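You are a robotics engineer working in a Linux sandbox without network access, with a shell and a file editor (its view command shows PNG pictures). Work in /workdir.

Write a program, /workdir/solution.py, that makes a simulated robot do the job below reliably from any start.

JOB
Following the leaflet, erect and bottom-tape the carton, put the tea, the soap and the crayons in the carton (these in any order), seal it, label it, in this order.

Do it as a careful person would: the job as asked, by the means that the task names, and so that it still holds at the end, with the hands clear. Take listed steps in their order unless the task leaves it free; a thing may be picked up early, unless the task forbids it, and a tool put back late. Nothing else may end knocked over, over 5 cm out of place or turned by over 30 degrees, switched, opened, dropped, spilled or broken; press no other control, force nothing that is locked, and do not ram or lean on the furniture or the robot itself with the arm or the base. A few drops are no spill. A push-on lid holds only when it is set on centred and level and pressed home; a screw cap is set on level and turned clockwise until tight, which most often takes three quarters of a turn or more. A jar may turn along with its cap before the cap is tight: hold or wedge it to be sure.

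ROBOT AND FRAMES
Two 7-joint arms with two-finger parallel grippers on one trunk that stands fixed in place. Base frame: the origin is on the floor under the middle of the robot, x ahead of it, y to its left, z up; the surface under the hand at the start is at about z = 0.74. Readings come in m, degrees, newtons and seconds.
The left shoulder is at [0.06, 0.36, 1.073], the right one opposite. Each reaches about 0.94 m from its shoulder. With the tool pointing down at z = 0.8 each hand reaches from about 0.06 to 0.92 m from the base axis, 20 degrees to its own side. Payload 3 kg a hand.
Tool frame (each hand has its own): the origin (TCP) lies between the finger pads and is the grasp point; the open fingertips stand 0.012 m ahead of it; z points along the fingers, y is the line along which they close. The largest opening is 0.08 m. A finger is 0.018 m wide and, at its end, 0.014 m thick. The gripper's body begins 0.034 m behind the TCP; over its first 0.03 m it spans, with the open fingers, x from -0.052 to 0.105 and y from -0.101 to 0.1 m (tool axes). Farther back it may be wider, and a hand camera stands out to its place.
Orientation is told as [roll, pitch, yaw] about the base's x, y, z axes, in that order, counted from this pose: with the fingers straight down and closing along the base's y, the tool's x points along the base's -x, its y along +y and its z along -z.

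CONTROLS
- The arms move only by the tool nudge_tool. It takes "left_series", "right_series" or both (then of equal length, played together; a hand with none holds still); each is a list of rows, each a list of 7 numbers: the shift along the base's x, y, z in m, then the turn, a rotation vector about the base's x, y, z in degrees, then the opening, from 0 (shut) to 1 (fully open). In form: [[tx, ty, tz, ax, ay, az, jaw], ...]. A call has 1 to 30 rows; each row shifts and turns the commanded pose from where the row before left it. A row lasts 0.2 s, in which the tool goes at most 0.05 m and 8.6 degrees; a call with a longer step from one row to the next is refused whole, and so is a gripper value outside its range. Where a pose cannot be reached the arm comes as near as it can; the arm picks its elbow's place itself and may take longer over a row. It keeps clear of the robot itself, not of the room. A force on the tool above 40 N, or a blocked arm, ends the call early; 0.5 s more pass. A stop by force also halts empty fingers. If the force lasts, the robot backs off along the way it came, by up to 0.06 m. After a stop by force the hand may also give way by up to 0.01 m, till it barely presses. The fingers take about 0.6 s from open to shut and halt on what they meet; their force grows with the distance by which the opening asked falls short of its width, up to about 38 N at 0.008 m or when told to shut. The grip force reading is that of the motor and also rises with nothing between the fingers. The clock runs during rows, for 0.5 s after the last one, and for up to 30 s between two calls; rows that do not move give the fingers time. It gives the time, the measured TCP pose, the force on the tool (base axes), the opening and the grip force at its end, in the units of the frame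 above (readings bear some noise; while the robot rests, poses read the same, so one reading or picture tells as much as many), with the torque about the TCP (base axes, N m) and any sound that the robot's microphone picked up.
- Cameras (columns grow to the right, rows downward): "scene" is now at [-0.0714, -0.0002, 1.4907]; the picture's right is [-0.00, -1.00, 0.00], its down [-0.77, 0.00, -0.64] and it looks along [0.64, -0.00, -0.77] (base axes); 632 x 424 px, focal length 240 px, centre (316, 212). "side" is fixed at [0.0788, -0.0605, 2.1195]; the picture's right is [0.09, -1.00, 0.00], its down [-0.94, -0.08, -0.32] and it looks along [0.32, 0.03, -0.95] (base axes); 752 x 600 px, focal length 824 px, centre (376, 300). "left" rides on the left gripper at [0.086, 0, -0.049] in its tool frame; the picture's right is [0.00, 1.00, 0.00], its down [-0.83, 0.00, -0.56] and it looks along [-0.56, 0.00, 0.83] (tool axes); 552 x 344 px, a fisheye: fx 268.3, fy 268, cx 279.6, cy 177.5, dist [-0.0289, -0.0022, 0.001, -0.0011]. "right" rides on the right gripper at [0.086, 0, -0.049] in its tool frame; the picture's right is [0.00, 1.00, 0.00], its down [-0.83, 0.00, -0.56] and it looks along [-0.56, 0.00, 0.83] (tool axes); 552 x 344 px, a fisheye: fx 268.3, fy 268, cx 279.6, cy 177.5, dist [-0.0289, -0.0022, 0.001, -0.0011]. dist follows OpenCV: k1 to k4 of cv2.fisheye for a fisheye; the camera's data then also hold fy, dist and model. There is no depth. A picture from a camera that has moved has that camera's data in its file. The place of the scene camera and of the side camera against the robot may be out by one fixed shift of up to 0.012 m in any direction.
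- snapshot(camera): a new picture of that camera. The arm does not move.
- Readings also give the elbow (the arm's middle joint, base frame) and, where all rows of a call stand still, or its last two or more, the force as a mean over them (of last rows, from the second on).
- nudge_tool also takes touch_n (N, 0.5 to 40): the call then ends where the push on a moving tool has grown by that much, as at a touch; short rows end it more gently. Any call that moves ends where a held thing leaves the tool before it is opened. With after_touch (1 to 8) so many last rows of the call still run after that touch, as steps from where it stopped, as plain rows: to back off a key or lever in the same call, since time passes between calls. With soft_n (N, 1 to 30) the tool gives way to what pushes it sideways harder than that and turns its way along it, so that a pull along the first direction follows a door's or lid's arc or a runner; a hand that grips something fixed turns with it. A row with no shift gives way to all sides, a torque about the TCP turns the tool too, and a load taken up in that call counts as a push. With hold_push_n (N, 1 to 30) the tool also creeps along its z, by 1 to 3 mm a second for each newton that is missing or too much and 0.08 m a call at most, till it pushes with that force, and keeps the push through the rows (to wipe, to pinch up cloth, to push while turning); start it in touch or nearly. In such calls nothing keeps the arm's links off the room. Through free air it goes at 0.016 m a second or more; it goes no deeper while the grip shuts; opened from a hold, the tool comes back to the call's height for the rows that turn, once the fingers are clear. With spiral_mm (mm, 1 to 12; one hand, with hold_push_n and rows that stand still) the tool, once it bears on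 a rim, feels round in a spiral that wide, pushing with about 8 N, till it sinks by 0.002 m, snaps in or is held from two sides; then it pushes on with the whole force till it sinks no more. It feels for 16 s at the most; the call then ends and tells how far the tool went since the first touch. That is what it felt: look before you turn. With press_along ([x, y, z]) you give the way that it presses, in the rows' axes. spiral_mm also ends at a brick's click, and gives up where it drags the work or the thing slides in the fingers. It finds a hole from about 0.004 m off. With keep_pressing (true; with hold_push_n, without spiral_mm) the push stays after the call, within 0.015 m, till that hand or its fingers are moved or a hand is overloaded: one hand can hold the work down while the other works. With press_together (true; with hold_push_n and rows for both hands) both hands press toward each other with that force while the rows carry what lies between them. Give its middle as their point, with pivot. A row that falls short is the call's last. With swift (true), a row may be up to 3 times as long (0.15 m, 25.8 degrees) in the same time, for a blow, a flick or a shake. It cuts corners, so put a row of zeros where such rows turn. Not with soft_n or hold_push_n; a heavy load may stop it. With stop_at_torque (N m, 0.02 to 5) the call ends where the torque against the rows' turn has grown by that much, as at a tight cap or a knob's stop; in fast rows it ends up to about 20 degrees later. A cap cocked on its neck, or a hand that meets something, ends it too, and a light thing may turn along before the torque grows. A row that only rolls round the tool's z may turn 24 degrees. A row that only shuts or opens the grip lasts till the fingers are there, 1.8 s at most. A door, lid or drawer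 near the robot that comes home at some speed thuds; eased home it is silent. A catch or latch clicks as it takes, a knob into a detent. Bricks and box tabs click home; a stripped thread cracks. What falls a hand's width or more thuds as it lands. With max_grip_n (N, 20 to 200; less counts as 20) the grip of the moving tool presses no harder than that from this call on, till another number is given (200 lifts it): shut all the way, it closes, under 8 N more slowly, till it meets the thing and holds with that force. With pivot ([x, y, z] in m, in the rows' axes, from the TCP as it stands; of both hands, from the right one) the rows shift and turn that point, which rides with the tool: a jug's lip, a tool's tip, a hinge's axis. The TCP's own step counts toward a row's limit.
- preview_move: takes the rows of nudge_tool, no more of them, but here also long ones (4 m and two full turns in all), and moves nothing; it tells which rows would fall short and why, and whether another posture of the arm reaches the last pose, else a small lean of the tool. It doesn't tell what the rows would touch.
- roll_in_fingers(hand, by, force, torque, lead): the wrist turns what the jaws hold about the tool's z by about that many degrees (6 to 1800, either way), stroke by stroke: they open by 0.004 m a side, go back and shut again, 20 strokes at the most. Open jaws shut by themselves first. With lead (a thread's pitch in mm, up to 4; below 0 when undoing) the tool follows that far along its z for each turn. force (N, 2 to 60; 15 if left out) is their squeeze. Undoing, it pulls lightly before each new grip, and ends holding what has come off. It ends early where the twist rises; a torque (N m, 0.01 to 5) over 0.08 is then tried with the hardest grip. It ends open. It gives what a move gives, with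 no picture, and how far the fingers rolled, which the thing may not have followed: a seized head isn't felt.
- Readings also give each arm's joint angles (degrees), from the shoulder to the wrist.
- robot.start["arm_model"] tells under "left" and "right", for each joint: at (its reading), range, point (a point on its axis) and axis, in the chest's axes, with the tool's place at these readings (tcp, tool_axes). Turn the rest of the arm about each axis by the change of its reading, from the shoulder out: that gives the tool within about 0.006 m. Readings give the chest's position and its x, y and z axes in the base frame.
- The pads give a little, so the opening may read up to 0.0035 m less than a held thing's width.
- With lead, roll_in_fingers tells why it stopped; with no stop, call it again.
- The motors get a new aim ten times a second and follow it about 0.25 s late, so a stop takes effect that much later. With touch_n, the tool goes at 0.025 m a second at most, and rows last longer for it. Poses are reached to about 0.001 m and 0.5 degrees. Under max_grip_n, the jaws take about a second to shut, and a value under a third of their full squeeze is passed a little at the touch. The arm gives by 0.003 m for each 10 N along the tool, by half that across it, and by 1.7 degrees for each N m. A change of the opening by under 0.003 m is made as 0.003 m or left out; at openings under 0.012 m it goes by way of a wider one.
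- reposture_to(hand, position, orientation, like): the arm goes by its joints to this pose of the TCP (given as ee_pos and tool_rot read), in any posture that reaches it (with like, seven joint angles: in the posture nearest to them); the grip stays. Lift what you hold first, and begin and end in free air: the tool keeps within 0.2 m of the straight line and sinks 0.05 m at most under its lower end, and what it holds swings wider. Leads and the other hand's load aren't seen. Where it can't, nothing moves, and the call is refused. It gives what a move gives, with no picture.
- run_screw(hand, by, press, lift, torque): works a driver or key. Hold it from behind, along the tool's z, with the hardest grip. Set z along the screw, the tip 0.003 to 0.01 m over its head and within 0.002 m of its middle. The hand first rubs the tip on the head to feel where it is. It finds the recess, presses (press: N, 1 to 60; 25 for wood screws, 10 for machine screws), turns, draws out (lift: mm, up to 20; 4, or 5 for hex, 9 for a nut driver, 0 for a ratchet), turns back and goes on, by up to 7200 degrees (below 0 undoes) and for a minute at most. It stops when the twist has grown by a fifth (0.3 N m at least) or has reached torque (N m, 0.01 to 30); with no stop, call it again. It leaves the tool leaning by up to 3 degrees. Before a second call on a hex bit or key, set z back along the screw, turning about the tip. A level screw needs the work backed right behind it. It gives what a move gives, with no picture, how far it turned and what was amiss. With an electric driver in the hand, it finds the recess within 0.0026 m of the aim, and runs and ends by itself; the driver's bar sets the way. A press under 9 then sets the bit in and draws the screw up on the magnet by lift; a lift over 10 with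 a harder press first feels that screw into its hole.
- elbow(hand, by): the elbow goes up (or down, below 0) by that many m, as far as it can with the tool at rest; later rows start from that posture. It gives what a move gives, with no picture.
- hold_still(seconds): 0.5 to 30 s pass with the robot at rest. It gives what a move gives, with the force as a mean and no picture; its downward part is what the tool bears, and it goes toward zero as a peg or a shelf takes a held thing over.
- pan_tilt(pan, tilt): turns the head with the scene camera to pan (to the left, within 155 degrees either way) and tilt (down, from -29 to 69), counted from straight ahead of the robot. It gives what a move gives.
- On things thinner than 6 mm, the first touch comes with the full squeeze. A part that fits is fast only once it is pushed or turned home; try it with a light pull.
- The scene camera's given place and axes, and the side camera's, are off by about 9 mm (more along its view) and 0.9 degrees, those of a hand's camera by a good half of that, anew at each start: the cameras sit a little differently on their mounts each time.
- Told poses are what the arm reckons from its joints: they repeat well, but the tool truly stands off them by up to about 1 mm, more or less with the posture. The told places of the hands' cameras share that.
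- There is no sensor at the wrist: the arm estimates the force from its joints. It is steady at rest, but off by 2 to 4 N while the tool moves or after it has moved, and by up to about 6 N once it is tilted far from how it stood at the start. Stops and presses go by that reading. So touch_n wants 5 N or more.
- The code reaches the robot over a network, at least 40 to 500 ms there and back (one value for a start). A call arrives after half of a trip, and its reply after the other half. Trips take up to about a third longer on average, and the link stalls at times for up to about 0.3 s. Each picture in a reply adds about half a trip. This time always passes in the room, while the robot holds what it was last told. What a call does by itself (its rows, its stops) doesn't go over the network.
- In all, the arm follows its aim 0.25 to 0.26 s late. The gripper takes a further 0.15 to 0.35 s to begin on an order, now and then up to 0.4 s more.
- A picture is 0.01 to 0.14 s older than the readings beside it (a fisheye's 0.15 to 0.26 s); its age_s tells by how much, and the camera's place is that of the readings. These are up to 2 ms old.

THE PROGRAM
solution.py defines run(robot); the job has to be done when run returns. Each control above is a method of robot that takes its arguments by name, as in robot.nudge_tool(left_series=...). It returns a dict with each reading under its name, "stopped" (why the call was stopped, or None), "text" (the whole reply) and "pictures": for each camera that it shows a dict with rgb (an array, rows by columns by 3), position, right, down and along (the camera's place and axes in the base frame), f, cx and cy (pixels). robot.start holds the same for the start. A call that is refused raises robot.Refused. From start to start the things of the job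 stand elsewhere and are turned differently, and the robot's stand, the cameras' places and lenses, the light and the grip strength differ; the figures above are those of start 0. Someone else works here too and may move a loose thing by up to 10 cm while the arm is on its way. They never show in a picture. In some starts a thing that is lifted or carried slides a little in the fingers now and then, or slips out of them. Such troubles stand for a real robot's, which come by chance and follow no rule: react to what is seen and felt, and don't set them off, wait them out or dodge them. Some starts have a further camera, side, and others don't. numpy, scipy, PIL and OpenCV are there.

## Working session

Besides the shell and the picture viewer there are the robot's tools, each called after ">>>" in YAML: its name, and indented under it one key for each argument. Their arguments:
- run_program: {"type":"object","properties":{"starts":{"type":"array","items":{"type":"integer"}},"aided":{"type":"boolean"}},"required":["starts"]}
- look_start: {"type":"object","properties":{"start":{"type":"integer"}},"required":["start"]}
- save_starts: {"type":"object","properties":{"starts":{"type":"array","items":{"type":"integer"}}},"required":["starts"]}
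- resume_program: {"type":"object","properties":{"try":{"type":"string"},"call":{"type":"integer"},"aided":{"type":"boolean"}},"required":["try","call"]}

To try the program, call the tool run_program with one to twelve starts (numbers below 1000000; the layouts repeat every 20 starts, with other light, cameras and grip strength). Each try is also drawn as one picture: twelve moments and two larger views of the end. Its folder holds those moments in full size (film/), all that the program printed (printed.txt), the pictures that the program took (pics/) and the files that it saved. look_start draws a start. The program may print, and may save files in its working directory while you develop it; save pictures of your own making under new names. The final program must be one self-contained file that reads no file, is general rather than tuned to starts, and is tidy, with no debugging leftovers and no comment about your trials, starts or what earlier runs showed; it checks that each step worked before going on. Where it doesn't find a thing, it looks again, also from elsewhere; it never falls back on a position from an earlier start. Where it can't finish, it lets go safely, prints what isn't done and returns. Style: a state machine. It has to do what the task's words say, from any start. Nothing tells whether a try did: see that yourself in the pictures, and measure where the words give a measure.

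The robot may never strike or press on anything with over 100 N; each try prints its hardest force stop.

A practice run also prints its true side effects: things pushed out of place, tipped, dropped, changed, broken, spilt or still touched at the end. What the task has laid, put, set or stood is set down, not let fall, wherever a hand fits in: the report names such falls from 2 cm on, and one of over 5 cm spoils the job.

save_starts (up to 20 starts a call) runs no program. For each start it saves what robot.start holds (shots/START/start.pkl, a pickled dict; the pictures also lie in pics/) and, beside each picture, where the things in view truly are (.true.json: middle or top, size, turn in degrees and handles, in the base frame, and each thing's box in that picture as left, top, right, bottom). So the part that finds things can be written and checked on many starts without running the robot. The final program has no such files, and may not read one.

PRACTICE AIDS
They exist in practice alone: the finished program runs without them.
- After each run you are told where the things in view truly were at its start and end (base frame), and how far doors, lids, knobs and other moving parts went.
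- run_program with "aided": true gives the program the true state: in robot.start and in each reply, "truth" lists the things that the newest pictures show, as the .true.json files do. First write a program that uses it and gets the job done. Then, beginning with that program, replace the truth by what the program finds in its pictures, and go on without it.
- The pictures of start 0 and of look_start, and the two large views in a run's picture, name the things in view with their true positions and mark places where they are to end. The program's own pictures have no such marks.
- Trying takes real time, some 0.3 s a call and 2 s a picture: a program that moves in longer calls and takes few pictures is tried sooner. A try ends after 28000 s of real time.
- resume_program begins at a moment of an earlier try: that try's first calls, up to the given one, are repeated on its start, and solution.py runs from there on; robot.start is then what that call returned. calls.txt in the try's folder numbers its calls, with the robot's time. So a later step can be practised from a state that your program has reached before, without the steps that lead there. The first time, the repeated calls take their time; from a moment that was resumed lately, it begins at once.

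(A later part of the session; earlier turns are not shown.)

```bash
cd /workdir; ls; wc -l src/*.py dev/*.py | tail -80; cat src/a_base.py
```

```text
B
L
M
S
T
dev
pics
runs
shots
solution.py
src
start0
   318 src/a_base.py
    61 src/b_eyes.py
   323 src/c_plan.py
   340 src/d_job.py
    30 dev/base0.py
   161 dev/base1.py
    45 dev/cam.py
    35 dev/dry.py
    34 dev/e1.py
    15 dev/e10.py
    18 dev/e11.py
    16 dev/e12.py
    33 dev/e13.py
    17 dev/e14.py
    32 dev/e15.py
    16 dev/e16.py
     9 dev/e17.py
    31 dev/e18.py
    19 dev/e19.py
    29 dev/e2.py
    18 dev/e20.py
    21 dev/e21.py
    19 dev/e22.py
    27 dev/e23.py
     9 dev/e24.py
    16 dev/e25.py
    15 dev/e26.py
    11 dev/e27.py
    23 dev/e28.py
    14 dev/e29.py
     9 dev/e3.py
    17 dev/e30.py
    12 dev/e31.py
    19 dev/e4.py
    16 dev/e5.py
    19 dev/e6.py
    23 dev/e7.py
    20 dev/e8.py
    15 dev/e9.py
    61 dev/fake.py
    77 dev/h_log.py
    62 dev/h_truth.py
    16 dev/k1.py
    24 dev/k2.py
    10 dev/k3.py
    66 dev/kin.py
    21 dev/lay.py
    12 dev/mont.py
    36 dev/p1.py
    10 dev/p2.py
    25 dev/p3.py
    20 dev/p4.py
    12 dev/pv.py
    24 dev/rec.py
     8 dev/st.py
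     7 dev/truth.py
    11 dev/x1.py
    27 dev/x2.py
     8 dev/x3.py
    10 dev/x4.py
    11 dev/x5.py
    11 dev/x6.py
    13 dev/x7.py
  2487 total
"""Erects, bottom-tapes, packs, seals and labels a carton with two arms.

The job is a state machine (class Job). Every state measures what it works on with the hand
cameras, acts, checks the outcome and names the next state. Lengths are in m, angles in degrees.
"""
from collections import Counter, namedtuple
from copy import copy
from itertools import combinations, product

import cv2
import numpy as np
from scipy.optimize import least_squares
from scipy.spatial.transform import Rotation

# ---------------------------------------------------------------------------- sizes of things

TABLE = 0.74
LENGTH, WIDTH, CARD, FLAP = 0.204, 0.144, 0.0035, 0.071     # carton, between the middles of its walls
RIM = {'bottom': 0.172, 'top': 0.103}                       # height of the long hinges of the end that is up
FLAT = (0.344, 0.243)                                       # the carton as it lies folded
GOODS = {'tea': (0.075, 0.05, 0.06), 'soap': (0.085, 0.052, 0.034), 'crayons': (0.1, 0.048, 0.028)}
LABEL = (0.113, 0.066)
FEEDER = (0.118, 0.12, 0.075)
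GUN_GRIP = np.array([-0.026, -0.016, 0.029])                # on the handle, from the lying gun's middle
ROLLER = np.array([0.168, -0.037, 0.0])                     # the gun's roller, from that grip
HANDS = ('left', 'right')
SIDE = {'left': 1, 'right': -1}

# ---------------------------------------------------------------------------- geometry

X, Y, UP = np.eye(3)
SHOULDER = {hand: np.array([0.06, 0.36 * side, 1.073]) for hand, side in SIDE.items()}
DOWN = np.diag([-1.0, 1.0, -1.0])                           # the tool's axes with the fingers straight down


def vec(*parts):
    return np.array(parts, float)


def unit(v):
    return v / np.maximum(np.linalg.norm(v, axis=-1, keepdims=True), 1e-12)


def sin(angle):
    return np.sin(np.radians(angle))


def cos(angle):
    return np.cos(np.radians(angle))


def acos(value):
    return np.degrees(np.arccos(np.clip(value, -1, 1)))


def wrap(angle, period=360):
    return (angle + period / 2) % period - period / 2


def level(angle):
    """The level unit vector with this heading."""
    return vec(cos(angle), sin(angle), 0)


def heading_of(v):
    return np.degrees(np.arctan2(v[..., 1], v[..., 0]))


def turn(rotation_vector):
    return Rotation.from_rotvec(rotation_vector, degrees=True).as_matrix()


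def turn_between(start, end):
    return Rotation.from_matrix(end @ start.T).as_rotvec(degrees=True)


class Spot:
    """A place on the table with a heading: a points ahead, n to the left. Calling it gives a point."""

    def __init__(self, x, y, heading):
        self.x, self.y, self.heading = x, y, heading
        self.origin, self.a, self.n = vec(x, y, TABLE), level(heading), level(heading + 90)
        self.axes = np.stack([self.a, self.n, UP], 1)

    def __call__(self, ahead=0.0, left=0.0, up=0.0):
        return self.origin + self.axes @ vec(ahead, left, up)

    def __repr__(self):
        return f'({self.x:.3f}, {self.y:.3f}) heading {self.heading:.1f}'

    def world(self, points):
        return self.origin + np.asarray(points) @ self.axes.T

    def local(self, points):
        return (points - self.origin) @ self.axes

    def moved(self, ahead=0.0, left=0.0, by=0.0):
        return Spot(*self(ahead, left)[:2], self.heading + by)

    def toward(self, other, share):
        x, y, _ = self.origin + share * (other.origin - self.origin)
        return Spot(x, y, self.heading + share * wrap(other.heading - self.heading))

    def near(self, other, distance, angle, period=360):
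        return (np.linalg.norm(self.origin - other.origin) < distance
                and abs(wrap(self.heading - other.heading, period)) < angle)


class Pose(namedtuple('Pose', 'p R jaw', defaults=[None])):
    """The TCP, the tool's axes and the opening (None: as it is)."""

    def shifted(self, by):
        return self._replace(p=self.p + by)

    def raised(self, by):
        return self.shifted(by * UP)

    def at_height(self, height):
        return self.raised(TABLE + height - self.p[2])

    def opened(self, jaw):
        return self._replace(jaw=jaw)


def tool_axes(z, x):
    z = unit(z)
    x = unit(x - z * (x @ z))
    return np.stack([x, np.cross(z, x), z], 1)


def leaning(toward, angle, camera_up=False):
    """Fingers tilted from straight down toward a level direction; the camera is behind or above them."""
    side = 1 if camera_up else -1
    return tool_axes(toward * sin(angle) - UP * cos(angle), side * (toward * cos(angle) + UP * sin(angle)))


def touching(point, R, jaw=None, with_part=(0, 0, 0.012)):
    """The pose that brings a part of the hand (by default the fingertips) to a point."""
    return Pose(point - R @ vec(*with_part), R, jaw)


def looking(eye, target, ahead=None):
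    """The pose that puts the hand's camera at eye, aimed at target, the fingers on the side ahead."""
    along = unit(target - eye)
    ahead = unit(along * vec(1, 1, 0)) if ahead is None else ahead
    down = unit(ahead - along * (ahead @ along))
    R = tool_axes(0.827 * along - 0.562 * down, -0.562 * along - 0.827 * down)
    return touching(eye, R, 1.0, (0.086, 0, -0.049))


# ---------------------------------------------------------------------------- moving the arms

def posture(hand, p, R):
    """The seven joint angles with which an arm, its elbow up, takes a pose (or many places p)."""
    upper, lower = 0.3266, 0.3928                   # shoulder to elbow to wrist
    flange = p - 0.207 * R[:, 2] - SHOULDER[hand]
    forearm = flange * (1, 1, 0)
    for _ in range(6):
        back = -unit(forearm @ R[:, :2])
        wrist = flange + 0.088 * back @ R[:, :2].T
        out, reach = unit(wrist * (1, 1, 0)), np.clip(np.linalg.norm(wrist, axis=-1), 0.1, 0.719)
        slope = acos(unit(wrist)[..., 2])
        lean = slope - acos((reach ** 2 + upper ** 2 - lower ** 2) / (2 * reach * upper)) - 14.6
        pitch = slope + acos((reach ** 2 + lower ** 2 - upper ** 2) / (2 * reach * lower)) + 12.1
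        forearm, under = (sin(angle)[..., None] * out + cos(angle)[..., None] * UP for angle in (pitch, pitch + 90))
    mirror = -SIDE[hand]
    return np.stack([mirror * heading_of(out), lean, 0 * lean, pitch - lean,
                     mirror * np.degrees(np.arctan2(np.cross(forearm, under) @ R[:, 2], under @ R[:, 2])),
                     acos(forearm @ R[:, 2]), wrap(45 - mirror * heading_of(back)) - 45], -1)


def strain(hand, p, R):
    """0 where an arm takes a pose with ease, about 1 where one of its joints comes to its end."""
    _, _, _, elbow, twist, bend, last = np.moveaxis(posture(hand, p, R), -1, 0)
    return np.max([(90 - elbow) / 45, (elbow - 158) / 14, (abs(twist) - 125) / 35 * np.minimum(bend / 20, 1),
                   (abs(last + 45) - 135) / 30, 0 * elbow], 0)


class Trouble(Exception):
    """A step did not go as meant."""


class Arms:
    """Moves the hands through lists of poses and keeps the newest readings."""

    MIDDLE_YAW = {'left': -40, 'right': 25}     # a hand never turns through the yaw opposite to this
    PARK = {'left': looking(vec(0.38, 0.52, 1.24), vec(0.56, 0.42, TABLE), X),
            'right': looking(vec(0.38, -0.32, 1.24), vec(0.56, -0.22, TABLE), X)}

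    def __init__(self, robot):
        self.robot, self.reading, self.heard = robot, robot.start, ''
        self.aim = {h: self.pose(h).opened(min(1.0, self.width(h) / 0.08)) for h in HANDS}

    def pose(self, hand):
        R = Rotation.from_euler('xyz', self.reading[hand + '_tool_rot'], degrees=True).as_matrix() @ DOWN
        return Pose(vec(*self.reading[hand + '_ee_pos']), R)

    def width(self, hand):
        return self.reading[hand + '_width']

    def force(self, hand):
        return vec(*self.reading[hand + '_wrist_force'])

    def call(self, control, **arguments):
        self.reading = getattr(self.robot, control)(**arguments)
        self.heard += ' '.join(line for line in self.reading['text'].splitlines() if line.startswith('heard'))
        if self.reading['stopped']:
            self.aim = {h: self.pose(h).opened(self.aim[h].jaw) for h in HANDS}
            raise Trouble(self.reading['stopped'])

    def wait(self, seconds):
        self.call('hold_still', seconds=seconds)

    def tilt_and_yaw(self, hand, R):
        axis = np.cross(-UP, R[:, 2])
        tilt = unit(axis) * np.degrees(np.arctan2(np.linalg.norm(axis), -R[2, 2]))
        yaw = heading_of(-turn(-tilt) @ R[:, 0])
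        return vec(tilt[0], tilt[1], self.MIDDLE_YAW[hand] + wrap(yaw - self.MIDDLE_YAW[hand]))

    def between(self, hand, start, end, count):
        """count poses that lead from start to end, the tilt and the yaw changing evenly."""
        a, b = self.tilt_and_yaw(hand, start.R), self.tilt_and_yaw(hand, end.R)
        jaw = start.jaw if end.jaw is None else end.jaw
        poses = []
        for share in np.arange(1, count + 1) / count:
            v = a + share * (b - a)
            poses.append(Pose(start.p + share * (end.p - start.p), turn(v * (1, 1, 0)) @ turn(v * UP) @ DOWN, jaw))
        return poses

    def go(self, left=(), right=(), step=0.04, exact=True):
        """Both hands pass their poses in time with each other, at most step a row."""
        ways = {h: list(way) for h, way in zip(HANDS, (left, right)) if len(way)}
        paths = {h: [self.aim[h]] for h in ways}
        for i in range(max(map(len, ways.values()))):
            ends = {h: way[min(i, len(way) - 1)] for h, way in ways.items()}
            count = 1
            for h, end in ends.items():
                start = paths[h][-1]
                change = self.tilt_and_yaw(h, end.R) - self.tilt_and_yaw(h, start.R)
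                count = max(count, np.linalg.norm(end.p - start.p) / step, (np.hypot(*change[:2]) + abs(change[2])) / 8)
            for h, end in ends.items():
                paths[h] += self.between(h, paths[h][-1], end, int(np.ceil(count)))
        self.follow({h: path[1:] for h, path in paths.items()}, exact)

    def follow(self, paths, exact):
        while any(paths.values()):
            series = {}
            for h in paths:
                part, paths[h] = [self.aim[h]] + paths[h][:30], paths[h][30:]
                series[h + '_series'] = [[*map(float, b.p - a.p), *map(float, turn_between(a.R, b.R)), float(b.jaw)]
                                         for a, b in zip(part, part[1:])]
                self.aim[h] = part[-1]
            self.call('nudge_tool', **series)
            short = [h for h in paths if any(key.startswith(h + ' hand out of reach') for key in self.reading)]
            for h in short:
                meant, self.aim[h] = self.aim[h], self.pose(h).opened(self.aim[h].jaw)
                miss = np.linalg.norm(meant.p - self.aim[h].p) + np.linalg.norm(turn_between(meant.R, self.aim[h].R)) / 500
                if miss > (0.012 if exact else 0.1):
                    raise Trouble(f'the {h} hand cannot reach its pose')
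            if short and any(paths.values()):
                return self.go(**paths, exact=exact)

    def move(self, hand, *poses, **options):
        self.go(**{hand: poses}, **options)

    def grip(self, hand, jaw):
        self.move(hand, self.aim[hand].opened(jaw))
        return self.width(hand)

    def press(self, hand, pose, force):
        """Brings a hand down on something at about this pose, till it bears on it with that force."""
        self.move(hand, pose.raised(0.006), step=0.015)
        self.move(hand, pose.raised(-0.001), step=0.003)
        for _ in range(6):
            missing = force - self.force(hand)[2]
            if missing < 3:
                return
            self.move(hand, self.aim[hand].raised(-min(missing / 3500, 0.004)), step=0.002)
        raise Trouble(f'there is nothing under the {hand} hand')

    def travel(self, **goals):
        """Empty hands rise clear of everything on the table, swing over their goals and come down to them."""
        low = {h: [self.aloft(self.aim[h])] for h in goals if self.aim[h].p[2] < TABLE + 0.31}
        if low:
            self.go(**low, exact=False)
        later = [h for h in goals if not self.swing(h, self.aloft(goals[h]))]
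        for h in later:
            if not self.swing(h, self.aloft(goals[h])):
                self.move(h, self.aloft(goals[h]), exact=False)
                self.straighten(h)
        self.go(**{h: [goal] for h, goal in goals.items()})

    @staticmethod
    def aloft(pose):
        return pose.at_height(max(0.33, pose.p[2] - TABLE))

    def swing(self, hand, pose):
        """Goes to a pose by the joints and so sheds the crooked posture that builds up over rows. Tells whether it could."""
        joints = posture(hand, pose.p, pose.R)
        if np.linalg.norm(pose.p - self.aim[hand].p) < 0.03 and abs(joints - self.reading[hand + '_joint angles']).max() < 15:
            return True
        try:
            self.call('reposture_to', hand=hand, position=pose.p.tolist(), like=joints.tolist(),
                      orientation=Rotation.from_matrix(pose.R @ DOWN).as_euler('xyz', degrees=True).tolist())
        except self.robot.Refused:
            return False
        self.aim[hand] = pose.opened(self.aim[hand].jaw)
        return True

    def straighten(self, hand):
        self.call('elbow', hand=hand, by=0.3)
        self.swing(hand, self.aim[hand])

    def park(self, *hands):
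        """Takes hands out of the way, to where they overlook the table."""
        away = [h for h in hands or HANDS if np.linalg.norm(self.aim[h].p - self.PARK[h].p) > 0.005]
        if away:
            self.travel(**{h: self.PARK[h] for h in away})
```

```bash
cd /workdir; cat src/b_eyes.py src/c_plan.py
```

```text
# ---------------------------------------------------------------------------- seeing

# flaps: how far the near, far, left and right flap of the end that is up are folded in.
Carton = namedtuple('Carton', 'box skew flaps end')


class Eyes:
    """Finds things with the hand cameras."""

    def __init__(self, robot, arms):
        self.robot, self.arms = robot, arms

    def picture(self, hand):
        return self.robot.snapshot(camera=hand)['pictures'][hand]

    def pictures_from(self, **poses):
        away = {h: pose for h, pose in poses.items() if np.linalg.norm(self.arms.aim[h].p - pose.p) > 0.03}
        if away:
            self.arms.travel(**away)
        return [self.picture(h) for h in poses]

    def calibrate(self):
        views = []
        for x, out, z, aim, roll in ((0.42, 0.1, 1.12, 0.62, 45), (0.3, -0.03, 1.08, 0.7, 0), (0.45, 0.05, 1.15, 0.62, -50),
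                                     (0.58, 0.0, 1.22, 0.6, 0)):
            poses = {}
            for h, side in SIDE.items():
                y = 0.09 + side * 0.29
                poses[h] = looking(vec(x, y + side * out, z), vec(aim, y - side * 0.1, TABLE), level(-side * roll))
            views.append(self.pictures_from(**poses))
        self.fit_mounts(views)

    def survey(self):
        return self.find_all(self.pictures_from(**Arms.PARK))

    def flat(self, guess):
        eyes = {h: guess(up=0.33) + side * 0.2 * Y - 0.14 * X for h, side in SIDE.items()}
        return self.fit_flat(self.pictures_from(**{h: looking(eye, guess() + 0.03 * X) for h, eye in eyes.items()}), guess)

    def carton(self, guess, hands):
        spot = Spot(guess.box.x, guess.box.y, 0)
        poses = {h: looking(spot(-0.15, SIDE[h] * 0.22, RIM[guess.end] + 0.25), spot(0.02, -SIDE[h] * 0.03, RIM[guess.end] - 0.04))
                 for h in hands}
        return self.fit_carton(self.pictures_from(**poses), guess)

    def good(self, name, guess):
        ahead = level(35 + wrap(guess.heading - 35, 180))
        return self.fit_good(self.pictures_from(right=looking(guess(up=0.28) - 0.1 * ahead, guess(), ahead)), name, guess)

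    def gun(self, guess):
        return self.fit_gun(self.pictures_from(left=looking(guess(-0.1, 0, 0.27), guess(0.01), guess.a)), guess)

    def gun_in_hand(self, box):
        hand = self.arms.pose('left')
        eye = hand.p + 0.18 * box.a - 0.19 * box.n + 0.08 * UP
        return self.fit_slip(self.pictures_from(right=looking(eye, hand.p - 0.04 * UP)), hand)

    def label(self, guess):
        return self.fit_label(self.pictures_from(right=looking(guess(-0.09, -0.03, 0.29), guess(-0.01, 0, FEEDER[2]), guess.a)), guess)


# ---------------------------------------------------------------------------- hand poses of the steps
# flat: the folded carton's middle, heading from its short panel to its long one; the bottom flaps are
# on its right. box: the standing carton's middle, heading along the seam; the front wall is on its left.

def pinning(flat, height):
    """The left fingertips on the short panel of the flat carton."""
    return touching(flat(-0.105, 0, height), leaning(flat.a, 33, True), 0.7, (-0.008, 0, 0.012))


def lifting_flap(flat, angle, radius):
    """One right pad against the edge of the long bottom flap, which has risen by angle."""
    tilt = np.interp(angle, (25, 65), (15, 25))
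    edge = flat(0.049, -0.051 - radius * cos(angle), 0.009 + radius * sin(angle))
    return touching(edge, tool_axes(flat.n * sin(tilt) - UP * cos(tilt), flat.a), 0.75, (0, 0.03, 0.005))


def opening(stand, skew):
    """The right hand holds the standing tube by its back flap; a left finger swings the short wall out to skew."""
    box = stand.moved(by=90 - skew / 2)
    wall, flap = level(box.heading + skew), UP * cos(28) - box.n * sin(28)
    corner = box(0.1) - 0.07 * wall
    pushed = corner + 0.115 * wall + 0.004 * level(box.heading + skew - 90) + 0.155 * UP
    held = corner - 0.08 * box.a - 0.002 * box.n + (RIM['bottom'] + 0.003) * UP + 0.047 * flap
    return (touching(pushed, leaning(-stand.n, 78, True), 1.0, (0, -0.04, 0.011)),
            Pose(held, tool_axes(-flap, -box.a), 0.0))


def squeezing(box, start_skew, skew, gap=0.0):
    """Shut fingertips on the tube's two sharp corners, as far apart as these are at skew."""
    line = unit(LENGTH * box.a + WIDTH * level(box.heading + start_skew))
    half = np.linalg.norm(0.2 * X + 0.14 * level(skew)) / 2 + 0.001 + gap
    facing = level(heading_of(line) + np.interp(skew, (110, 160), (0, 20)))
    return tuple(touching(box(up=0.15) + s * half * line, leaning(-s * facing, 80, True), 0.0) for s in (1, -1))


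def holding_front_flap(box, skew):
    return Pose(box(up=RIM['bottom'] + 0.056) + WIDTH / 2 * level(box.heading + skew), leaning(box.a, 0))


def spreading(box, rim, side, angle):
    """Shut fingertips inside a long flap that leans outward by angle."""
    radius = np.interp(angle, (80, 100), (0.053, 0.044))
    point = box(0, side * (0.069 + radius * sin(angle)), rim + radius * cos(angle))
    R = leaning(-side * box.n, np.interp(angle, (30, 80), (20, 0)))
    return touching(point, R, 0.0, (0.008 * np.clip((90 - angle) / 10, -1, 1), 0, 0.012))


def folding_end(box, rim, end, angle, radius, inward=-0.003):
    """Shut right fingertips on top of the edge of a short flap (end: 1 far, -1 near), folded in by angle."""
    ahead = end * (0.098 - radius * sin(angle) + 0.002 * cos(angle) - inward)
    return touching(box(ahead, 0.005, rim - 0.004 + radius * cos(angle) + CARD * sin(angle)), leaning(box.n, 0), 0.0)


def holding_ends(box, rim, depth):
    """The open right fingers on both short flaps."""
    return touching(box(0, -0.045, rim - depth), leaning(box.n, 0), 1.0)


def folding_side(box, rim, side, angle):
    """Shut fingertips outside a long flap that is folded in by angle."""
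    radius, tilt = np.interp(angle, (-30, 50), (0.066, 0.05)), np.interp(angle, (-70, -40, 0, 60), (70, 82, 70, 62))
    point = box(0, side * (0.07 - radius * sin(angle) + CARD * cos(angle)), rim + radius * cos(angle) + CARD * sin(angle))
    part = (-0.008 * np.clip((angle + tilt - 90) / 20, -1, 1), 0, 0.012)
    return touching(point, leaning(-side * box.n, tilt, True), 0.0, part)


def beside_flap(box, rim, side, angle):
    return folding_side(box, rim, side, angle).shifted(side * 0.025 * box.n)


def holding_seam(box, rim, depth):
    """The right fingers on both long flaps at the far end."""
    return touching(box(0.062, 0, rim + CARD - depth), leaning(level(box.heading + 140), 30), 0.9, (0.006, 0, 0.012))


def holding_lid(box, rim, depth):
    """The right fingers on the near right corner of the shut flaps."""
    return touching(box(-0.06, -0.045, rim + CARD - depth), leaning(box.n, 20), 0.3, (0.008, 0, 0.012))


# The roller's way as (ahead, height over the rim, the gun's dip, share of the twist). On a wall the hand is
# twisted against the handle, which turns a little between the pads and so presses the roller on like a spring.
# Raising the gun at the far wall brings the blade to the tape.
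TAPE_START = ((-0.05, 0.11, 90, 0), (-0.125, 0.09, 96, 0), (-0.125, -0.054, 96, 0))
TAPE_NEAR = ((-0.108, -0.049, 96, 0), (-0.108, -0.039, 96, 0.7), (-0.108, 0.003, 96, 0.7))
TAPE_CORNER = ((-0.108, 0.007, 98, 0.1), (-0.106, 0.018, 100, 0), (-0.1, 0.027, 102, 0), (-0.092, 0.026, 103, 0))
TAPE_LAND = ((-0.091, 0.013, 103, 0), (-0.045, 0.013, 112, 0))
TAPE_TOP = ((-0.02, 0.013, 102, 0), (0.0, 0.013, 90, 0), (0.05, 0.012, 70, 0), (0.1, 0.009, 55, 0))
TAPE_FAR = ((0.107, 0.012, 50, 0), (0.119, 0.012, 40, 0), (0.122, -0.003, 32, 0), (0.114, -0.005, 32, 0),
            (0.114, -0.012, 32, -1), (0.114, -0.047, 34, -1))
TAPE_CUT = ((0.114, -0.047, 46, -1), (0.114, -0.047, 52, -1), (0.119, -0.047, 64, -1))
TAPE_END = ((0.119, -0.047, 64, 0), (0.135, -0.04, 70, 0), (0.135, 0.08, 80, 0))


def taping(box, rim, way, slip=(0, 0, 0), twist=10):
    """The left hand's poses that take the gun's roller along a way. slip: how the gun has moved between the pads."""
    poses = []
    for ahead, height, dip, share in way:
        nose = -cos(dip) * box.a - sin(dip) * UP
        grip = box(ahead, 0, rim + height) - np.stack([nose, np.cross(box.n, nose), box.n], 1) @ ROLLER
        R = tool_axes(-box.n, nose) @ turn(UP * share * twist) @ turn(Y * slip[2])
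        poses.append(touching(grip, R, None, (slip[0], 0, slip[1])))
    return poses


def gripping_gun(gun, rolled=0.0):
    """The left hand on the handle of the gun, which lies on the table or is rolled up on the rim of its roll."""
    rim, roll = gun(0.046, 0.061), turn(-rolled * gun.a)
    return Pose(rim + roll @ (gun(*GUN_GRIP) - rim), roll @ tool_axes(-UP, gun.a))


def clamping(box, side, turned, gap, lift=0.0):
    """Open fingertips gap off a long wall of the carton, which is turned by 0 to 180 from bottom up to upright."""
    slant = np.interp(turned, (0, 180), (35, -25))
    low = 0.105 if turned < 90 else RIM['bottom'] + CARD - 0.105
    height = 0.18 * sin(turned) + low * abs(cos(turned)) ** 1.5 + lift
    point = box(0, side * ((WIDTH + CARD) / 2 + gap + 0.008 * abs(sin(slant))), height)
    return touching(point, turn(box.n * turned) @ leaning(-side * box.n, 90 - slant), 1.0)


# The hand does not fit into the carton. So a low thing that goes on its floor is taken at one end and
# aslant, and hangs down to the floor when the hand stands upright; the crayons go on the soap.
Packing = namedtuple('Packing', 'off_centre tilt over_top ahead yaw')
PACKING = {'tea': Packing(0.014, 0, 0.003, -0.04, 180),
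           'soap': Packing(0.037, 23, 0.005, 0.018, 0),
           'crayons': Packing(0.006, 0, 0.002, 0.035, 0)}


def gripping_good(name, spot, off_centre=0.0, tilt=0.0, over_top=-0.003, roll=0.0):
    _, width, height = GOODS[name]
    R = turn(spot.a * roll) @ leaning(spot.a, tilt)
    return Pose(spot(-off_centre, 0, height + over_top), R, (width + 0.016 + abs(roll) * 0.0003) / 0.08)


def holding_label(label, ahead, height, jaw=None):
    """The right hand from behind and left of the label, which slopes down and ahead from between its fingers."""
    return Pose(label(ahead, 0.004, height), tool_axes(unit(label.a - UP) - label.n, -label.n), jaw)


def label_place(box):
    return box.moved(0, WIDTH / 4 - 0.001, 180)


def laying_label(label, lid, laid):
    """The right hand's pose when that much of the label's length lies on the lid."""
    free = (LABEL[0] - 0.008 - laid) * cos(45)
    return holding_label(label, LABEL[0] / 2 - laid - free, lid + free)


def pressing_label(label, ahead, left, height):
    return touching(label(ahead, left, height), leaning(label.n, 45), 0.0, (0.008, 0, 0.012))


# ---------------------------------------------------------------------------- room and reach

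class Block:
    """The room that a thing takes; its near face may lean back by slope."""

    def __init__(self, spot, size, slope=0.0):
        self.spot, self.size, self.slope = spot, size, slope

    def gap(self, balls):
        """How far the nearest of some balls (x, y, z, radius) keeps off."""
        a, n, z = np.moveaxis(self.spot.local(balls[..., :3]), -1, 0)
        length, width, height = self.size
        front = (self.slope * z - a - length / 2) / np.hypot(1, self.slope)
        out = np.stack([np.maximum(front, a - length / 2), abs(n) - width / 2, z - height])
        return (np.linalg.norm(np.maximum(out, 0), axis=0) + np.minimum(out.max(0), 0) - balls[..., 3]).min(-1)


def gun_blocks(gun):
    return [Block(gun.moved(-0.08, -0.016), (0.14, 0.024, 0.042)), Block(gun.moved(0.046, 0.008), (0.105, 0.11, 0.058)),
            Block(gun.moved(0.125, -0.04), (0.06, 0.05, 0.058))]


def hand_balls(pose):
    """The hand as balls (x, y, z, radius)."""
    half = 0.04 * (pose.jaw or 0)
    balls = [(0, y, z, r) for y in np.linspace(-0.08, 0.08, 7) for z, r in ((-0.056, 0.023), (-0.087, 0.026))]
    balls += [(-0.032, 0, -0.063, 0.027), (0.09, 0, -0.068, 0.022), (0, 0, -0.15, 0.046), (0, 0, -0.235, 0.05)]
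    balls += [(0, s * (half + y), z, r) for s in (1, -1) for y, z, r in ((0.007, 0.004, 0.008), (0.016, -0.022, 0.011))]
    balls = np.array(balls)
    return np.c_[pose.p + balls[:, :3] @ pose.R.T, balls[:, 3]]


def sheet(spot, length, width, height=0.0):
    """Points (balls without size) all over a level rectangle."""
    grid = product(*(np.linspace(-side / 2, side / 2, int(side / 0.06) + 2) for side in (length, width)))
    return np.array([(*spot(a, n, height), 0) for a, n in grid])


def spread_over(places, balls):
    """A copy of the balls for each of the places."""
    return np.c_[places, np.zeros(len(places))][:, None] + balls


LW = 1
def cramped(gap):
    return np.maximum(1 - gap / 0.04, 0) ** 4


class Layout:
    """What stands where on the table, and the choice of places to work in."""

    def __init__(self, table, leaflet, label, gun, goods):
        self.table, self.gun, self.label, self.goods = table, gun, label, goods
        self.leaflet = Block(leaflet, (0.193, 0.42, 0.265), 0.5)
        self.work = self.stand = self.swept = None

    def fixed_blocks(self):
        return [self.leaflet, Block(self.label.moved(0.026), FEEDER)]

    def blocks(self, without=None):
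        return (self.fixed_blocks() + gun_blocks(self.gun)
                + [Block(spot, GOODS[name]) for name, spot in self.goods.items() if name != without])

    def gap(self, balls, without=None):
        return np.min([block.gap(balls) for block in self.blocks(without)], 0)

    def inside_table(self, points):
        """How far points lie within the table's outline."""
        sides = unit(np.roll(self.table, -1, 0) - self.table)
        inward = np.c_[-sides[:, 1], sides[:, 0]]
        return (points[..., :2] @ inward.T - (self.table * inward).sum(1)).min(-1)

    def place_costs(self, places, empty_handed, with_gun, card, footprint):
        """How cramped some steps, given about the base's axis, are at each place; and the room that they sweep."""
        low = np.vstack([card] + [hand_balls(pose) for _, pose in empty_handed])
        swept = np.vstack([low] + [hand_balls(pose) for _, pose in with_gun])
        gaps = [block.gap(spread_over(places, swept)) for block in self.fixed_blocks()]
        gaps += [block.gap(spread_over(places, low)) for block in gun_blocks(self.gun)]
        gaps.append(self.inside_table(spread_over(places, footprint)).min(1) + 0.01)
        strains = [strain(hand, places + pose.p, pose.R) ** 4 for hand, pose in empty_handed + with_gun]
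        return sum(map(cramped, gaps)) + sum(strains), swept

    def work_costs(self, places, heading):
        box = Spot(0, 0, heading)
        poses = [(h, clamping(box, s, turned, 0.02)) for h, s in SIDE.items() for turned in (0, 30, 90, 150, 180)]
        poses += [(h, beside_flap(box, rim, s, angle)) for h, s in SIDE.items() for rim, angle in zip(RIM.values(), (-55, -80))]
        poses += [('right', folding_end(box, RIM['bottom'], 1, 0, FLAP)), ('right', laying_label(label_place(box), RIM['top'], 0.02))]
        with_gun = [('left', pose) for rim in RIM.values() for pose in taping(box, rim, TAPE_START[1:] + TAPE_FAR[2::3])]
        with_gun.append(('right', holding_seam(box, RIM['top'], 0)))
        corners = [clamping(box, side, turned, -0.012).p + turn(box.n * turned) @ (end * LENGTH / 2 * box.a + up * UP)
                   for turned, side, end, up in product(range(0, 181, 15), (1, -1), (1, -1), (-0.105, 0.07))]
        card = np.vstack([sheet(box, 0.21, 0.27, 0.09), np.c_[corners, np.zeros(len(corners))]])
        cost, swept = self.place_costs(places, poses, with_gun, card, sheet(box, LENGTH, WIDTH))
        at_feeder = np.vstack([hand_balls(holding_label(self.label, ahead, FEEDER[2])) for ahead in (-0.08, -0.04)])
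        return cost + LW * cramped(Block(box, (LENGTH, WIDTH, RIM['top'])).gap(spread_over(-places, at_feeder))), swept

    def stand_costs(self, places, flat):
        stand = Spot(0, 0, 0)
        lying, tube = stand.moved(by=-90), stand.moved(by=72)
        pairs = [(pinning(lying, 0.01), lifting_flap(lying, 0, 0.08)), opening(stand, 0), opening(stand, 90),
                 squeezing(tube, 36, 36, 0.03), squeezing(tube, 36, 130)]
        card = np.vstack([sheet(Spot(0, 0, flat.heading).toward(lying, share), *FLAT) for share in np.linspace(0, 1, 13)])
        return self.place_costs(places, [item for pair in pairs for item in zip(HANDS, pair)], [], card, sheet(stand, 0.24, 0.1))

    def choose_places(self, flat):
        """Where to open the carton (stand) and where to do the rest (work): with most room and reach, and leaving room for the goods."""
        places = np.array([(x, y, 0) for x in np.arange(0.34, 0.66, 0.01) for y in np.arange(-0.1, 0.35, 0.01)])
        places = places[self.inside_table(places) > 0.09]
        if not len(places):
            raise Trouble('there is no place to work on the table')
        distance = np.linalg.norm((places - flat.origin)[:, :2], axis=1)
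        headings = np.arange(-45, 6, 5)
        work_costs, work_swept = zip(*[self.work_costs(places, heading) for heading in headings])
        work_costs = np.array(work_costs) + 2 * distance ** 2 + 0.002 * abs(headings)[:, None]
        stand_costs, stand_swept = self.stand_costs(places, flat)
        for _ in range(8):
            turned, work = np.unravel_index(work_costs.argmin(), work_costs.shape)
            work = places[work]
            stand = places[np.argmin(stand_costs + 0.2 * distance + 0.4 * np.linalg.norm(places - work, axis=1))]
            self.work, self.stand = Spot(*work[:2], headings[turned]), Spot(*stand[:2], 0)
            slide = [sheet(flat.toward(Spot(*stand[:2], flat.heading), share), *FLAT) for share in (0, 0.5)]
            slide += [sheet(self.stand.moved(by=50).toward(self.work, share), 0.24, 0.18) for share in (0, 0.5, 1)]
            self.swept = np.vstack([work_swept[turned] + (*work, 0), stand_swept + (*stand, 0)] + slide)
            self.dbg = round(work_costs.min(), 2)
            if self.room_for_goods():
                return
            work_costs[:, places[:, 1] < work[1] + 0.03] = np.inf
        raise Trouble('there is no room for the goods beside the work')

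    def room_for_goods(self):
        trial = copy(self)
        trial.goods = dict(self.goods)
        for name in self.in_the_way():
            trial.goods[name], room = trial.free_place(name)
            if room < 0.012:
                return False
        return True

    def in_the_way(self):
        return [name for name, spot in self.goods.items() if Block(spot, GOODS[name]).gap(self.swept) < 0.025]

    def best_grip(self, name, spot, styles):
        """Of some ways to grip a good, from either end: the first with room for the hand, and that room."""
        choices = []
        for rank, (style, by) in enumerate(product(styles, (0, 180))):
            pose = gripping_good(name, spot.moved(by=by), *style)
            room = self.gap(np.vstack([hand_balls(pose), hand_balls(pose.raised(0.1))]), name)
            yaw = abs(wrap(spot.heading + by - 35))
            cost = -min(room, 0.008) + 1e-4 * (rank // 2) + 2e-5 * yaw + 0.02 * strain('right', pose.p, leaning(level(spot.heading + by), 0)) ** 4
            choices.append((cost, pose, spot.moved(by=by), room))
        return min(choices, key=lambda choice: choice[0])[1:]

    def free_place(self, name):
        """A spot for a good, out of the way of the work and with room to take it up again; and that room."""
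        places = np.array([(x, y, 0) for x in np.arange(0.25, 0.85, 0.01) for y in np.arange(-0.6, 0.4, 0.01)])
        low = self.swept[self.swept[:, 2] - self.swept[:, 3] < TABLE + GOODS[name][2] + 0.025]
        work_gap = (np.linalg.norm(places[:, None, :2] - low[:, :2], axis=2) - low[:, 3]).min(1) - 0.055
        choices = []
        for heading in range(-30, 121, 30):
            spot = Spot(0, 0, heading)
            body = spread_over(places, sheet(spot, *GOODS[name][:2]))
            poses = gripping_good(name, spot), gripping_good(name, spot, *PACKING[name][:3])
            room = np.min([work_gap - 0.02, self.gap(body, name), self.inside_table(body).min(1) - 0.01,
                           self.gap(spread_over(places, np.vstack([*map(hand_balls, poses)])), name) + 0.01], 0)
            cost = (-np.minimum(room, 0.03) + 0.02 * strain('right', places + poses[0].p, poses[0].R) ** 4
                    + 0.01 * np.linalg.norm((places - self.goods[name].origin)[:, :2], axis=1))
            choices.append((cost.min(), Spot(*places[cost.argmin(), :2], heading), room[cost.argmin()]))
        return min(choices, key=lambda choice: choice[0])[1:]
```

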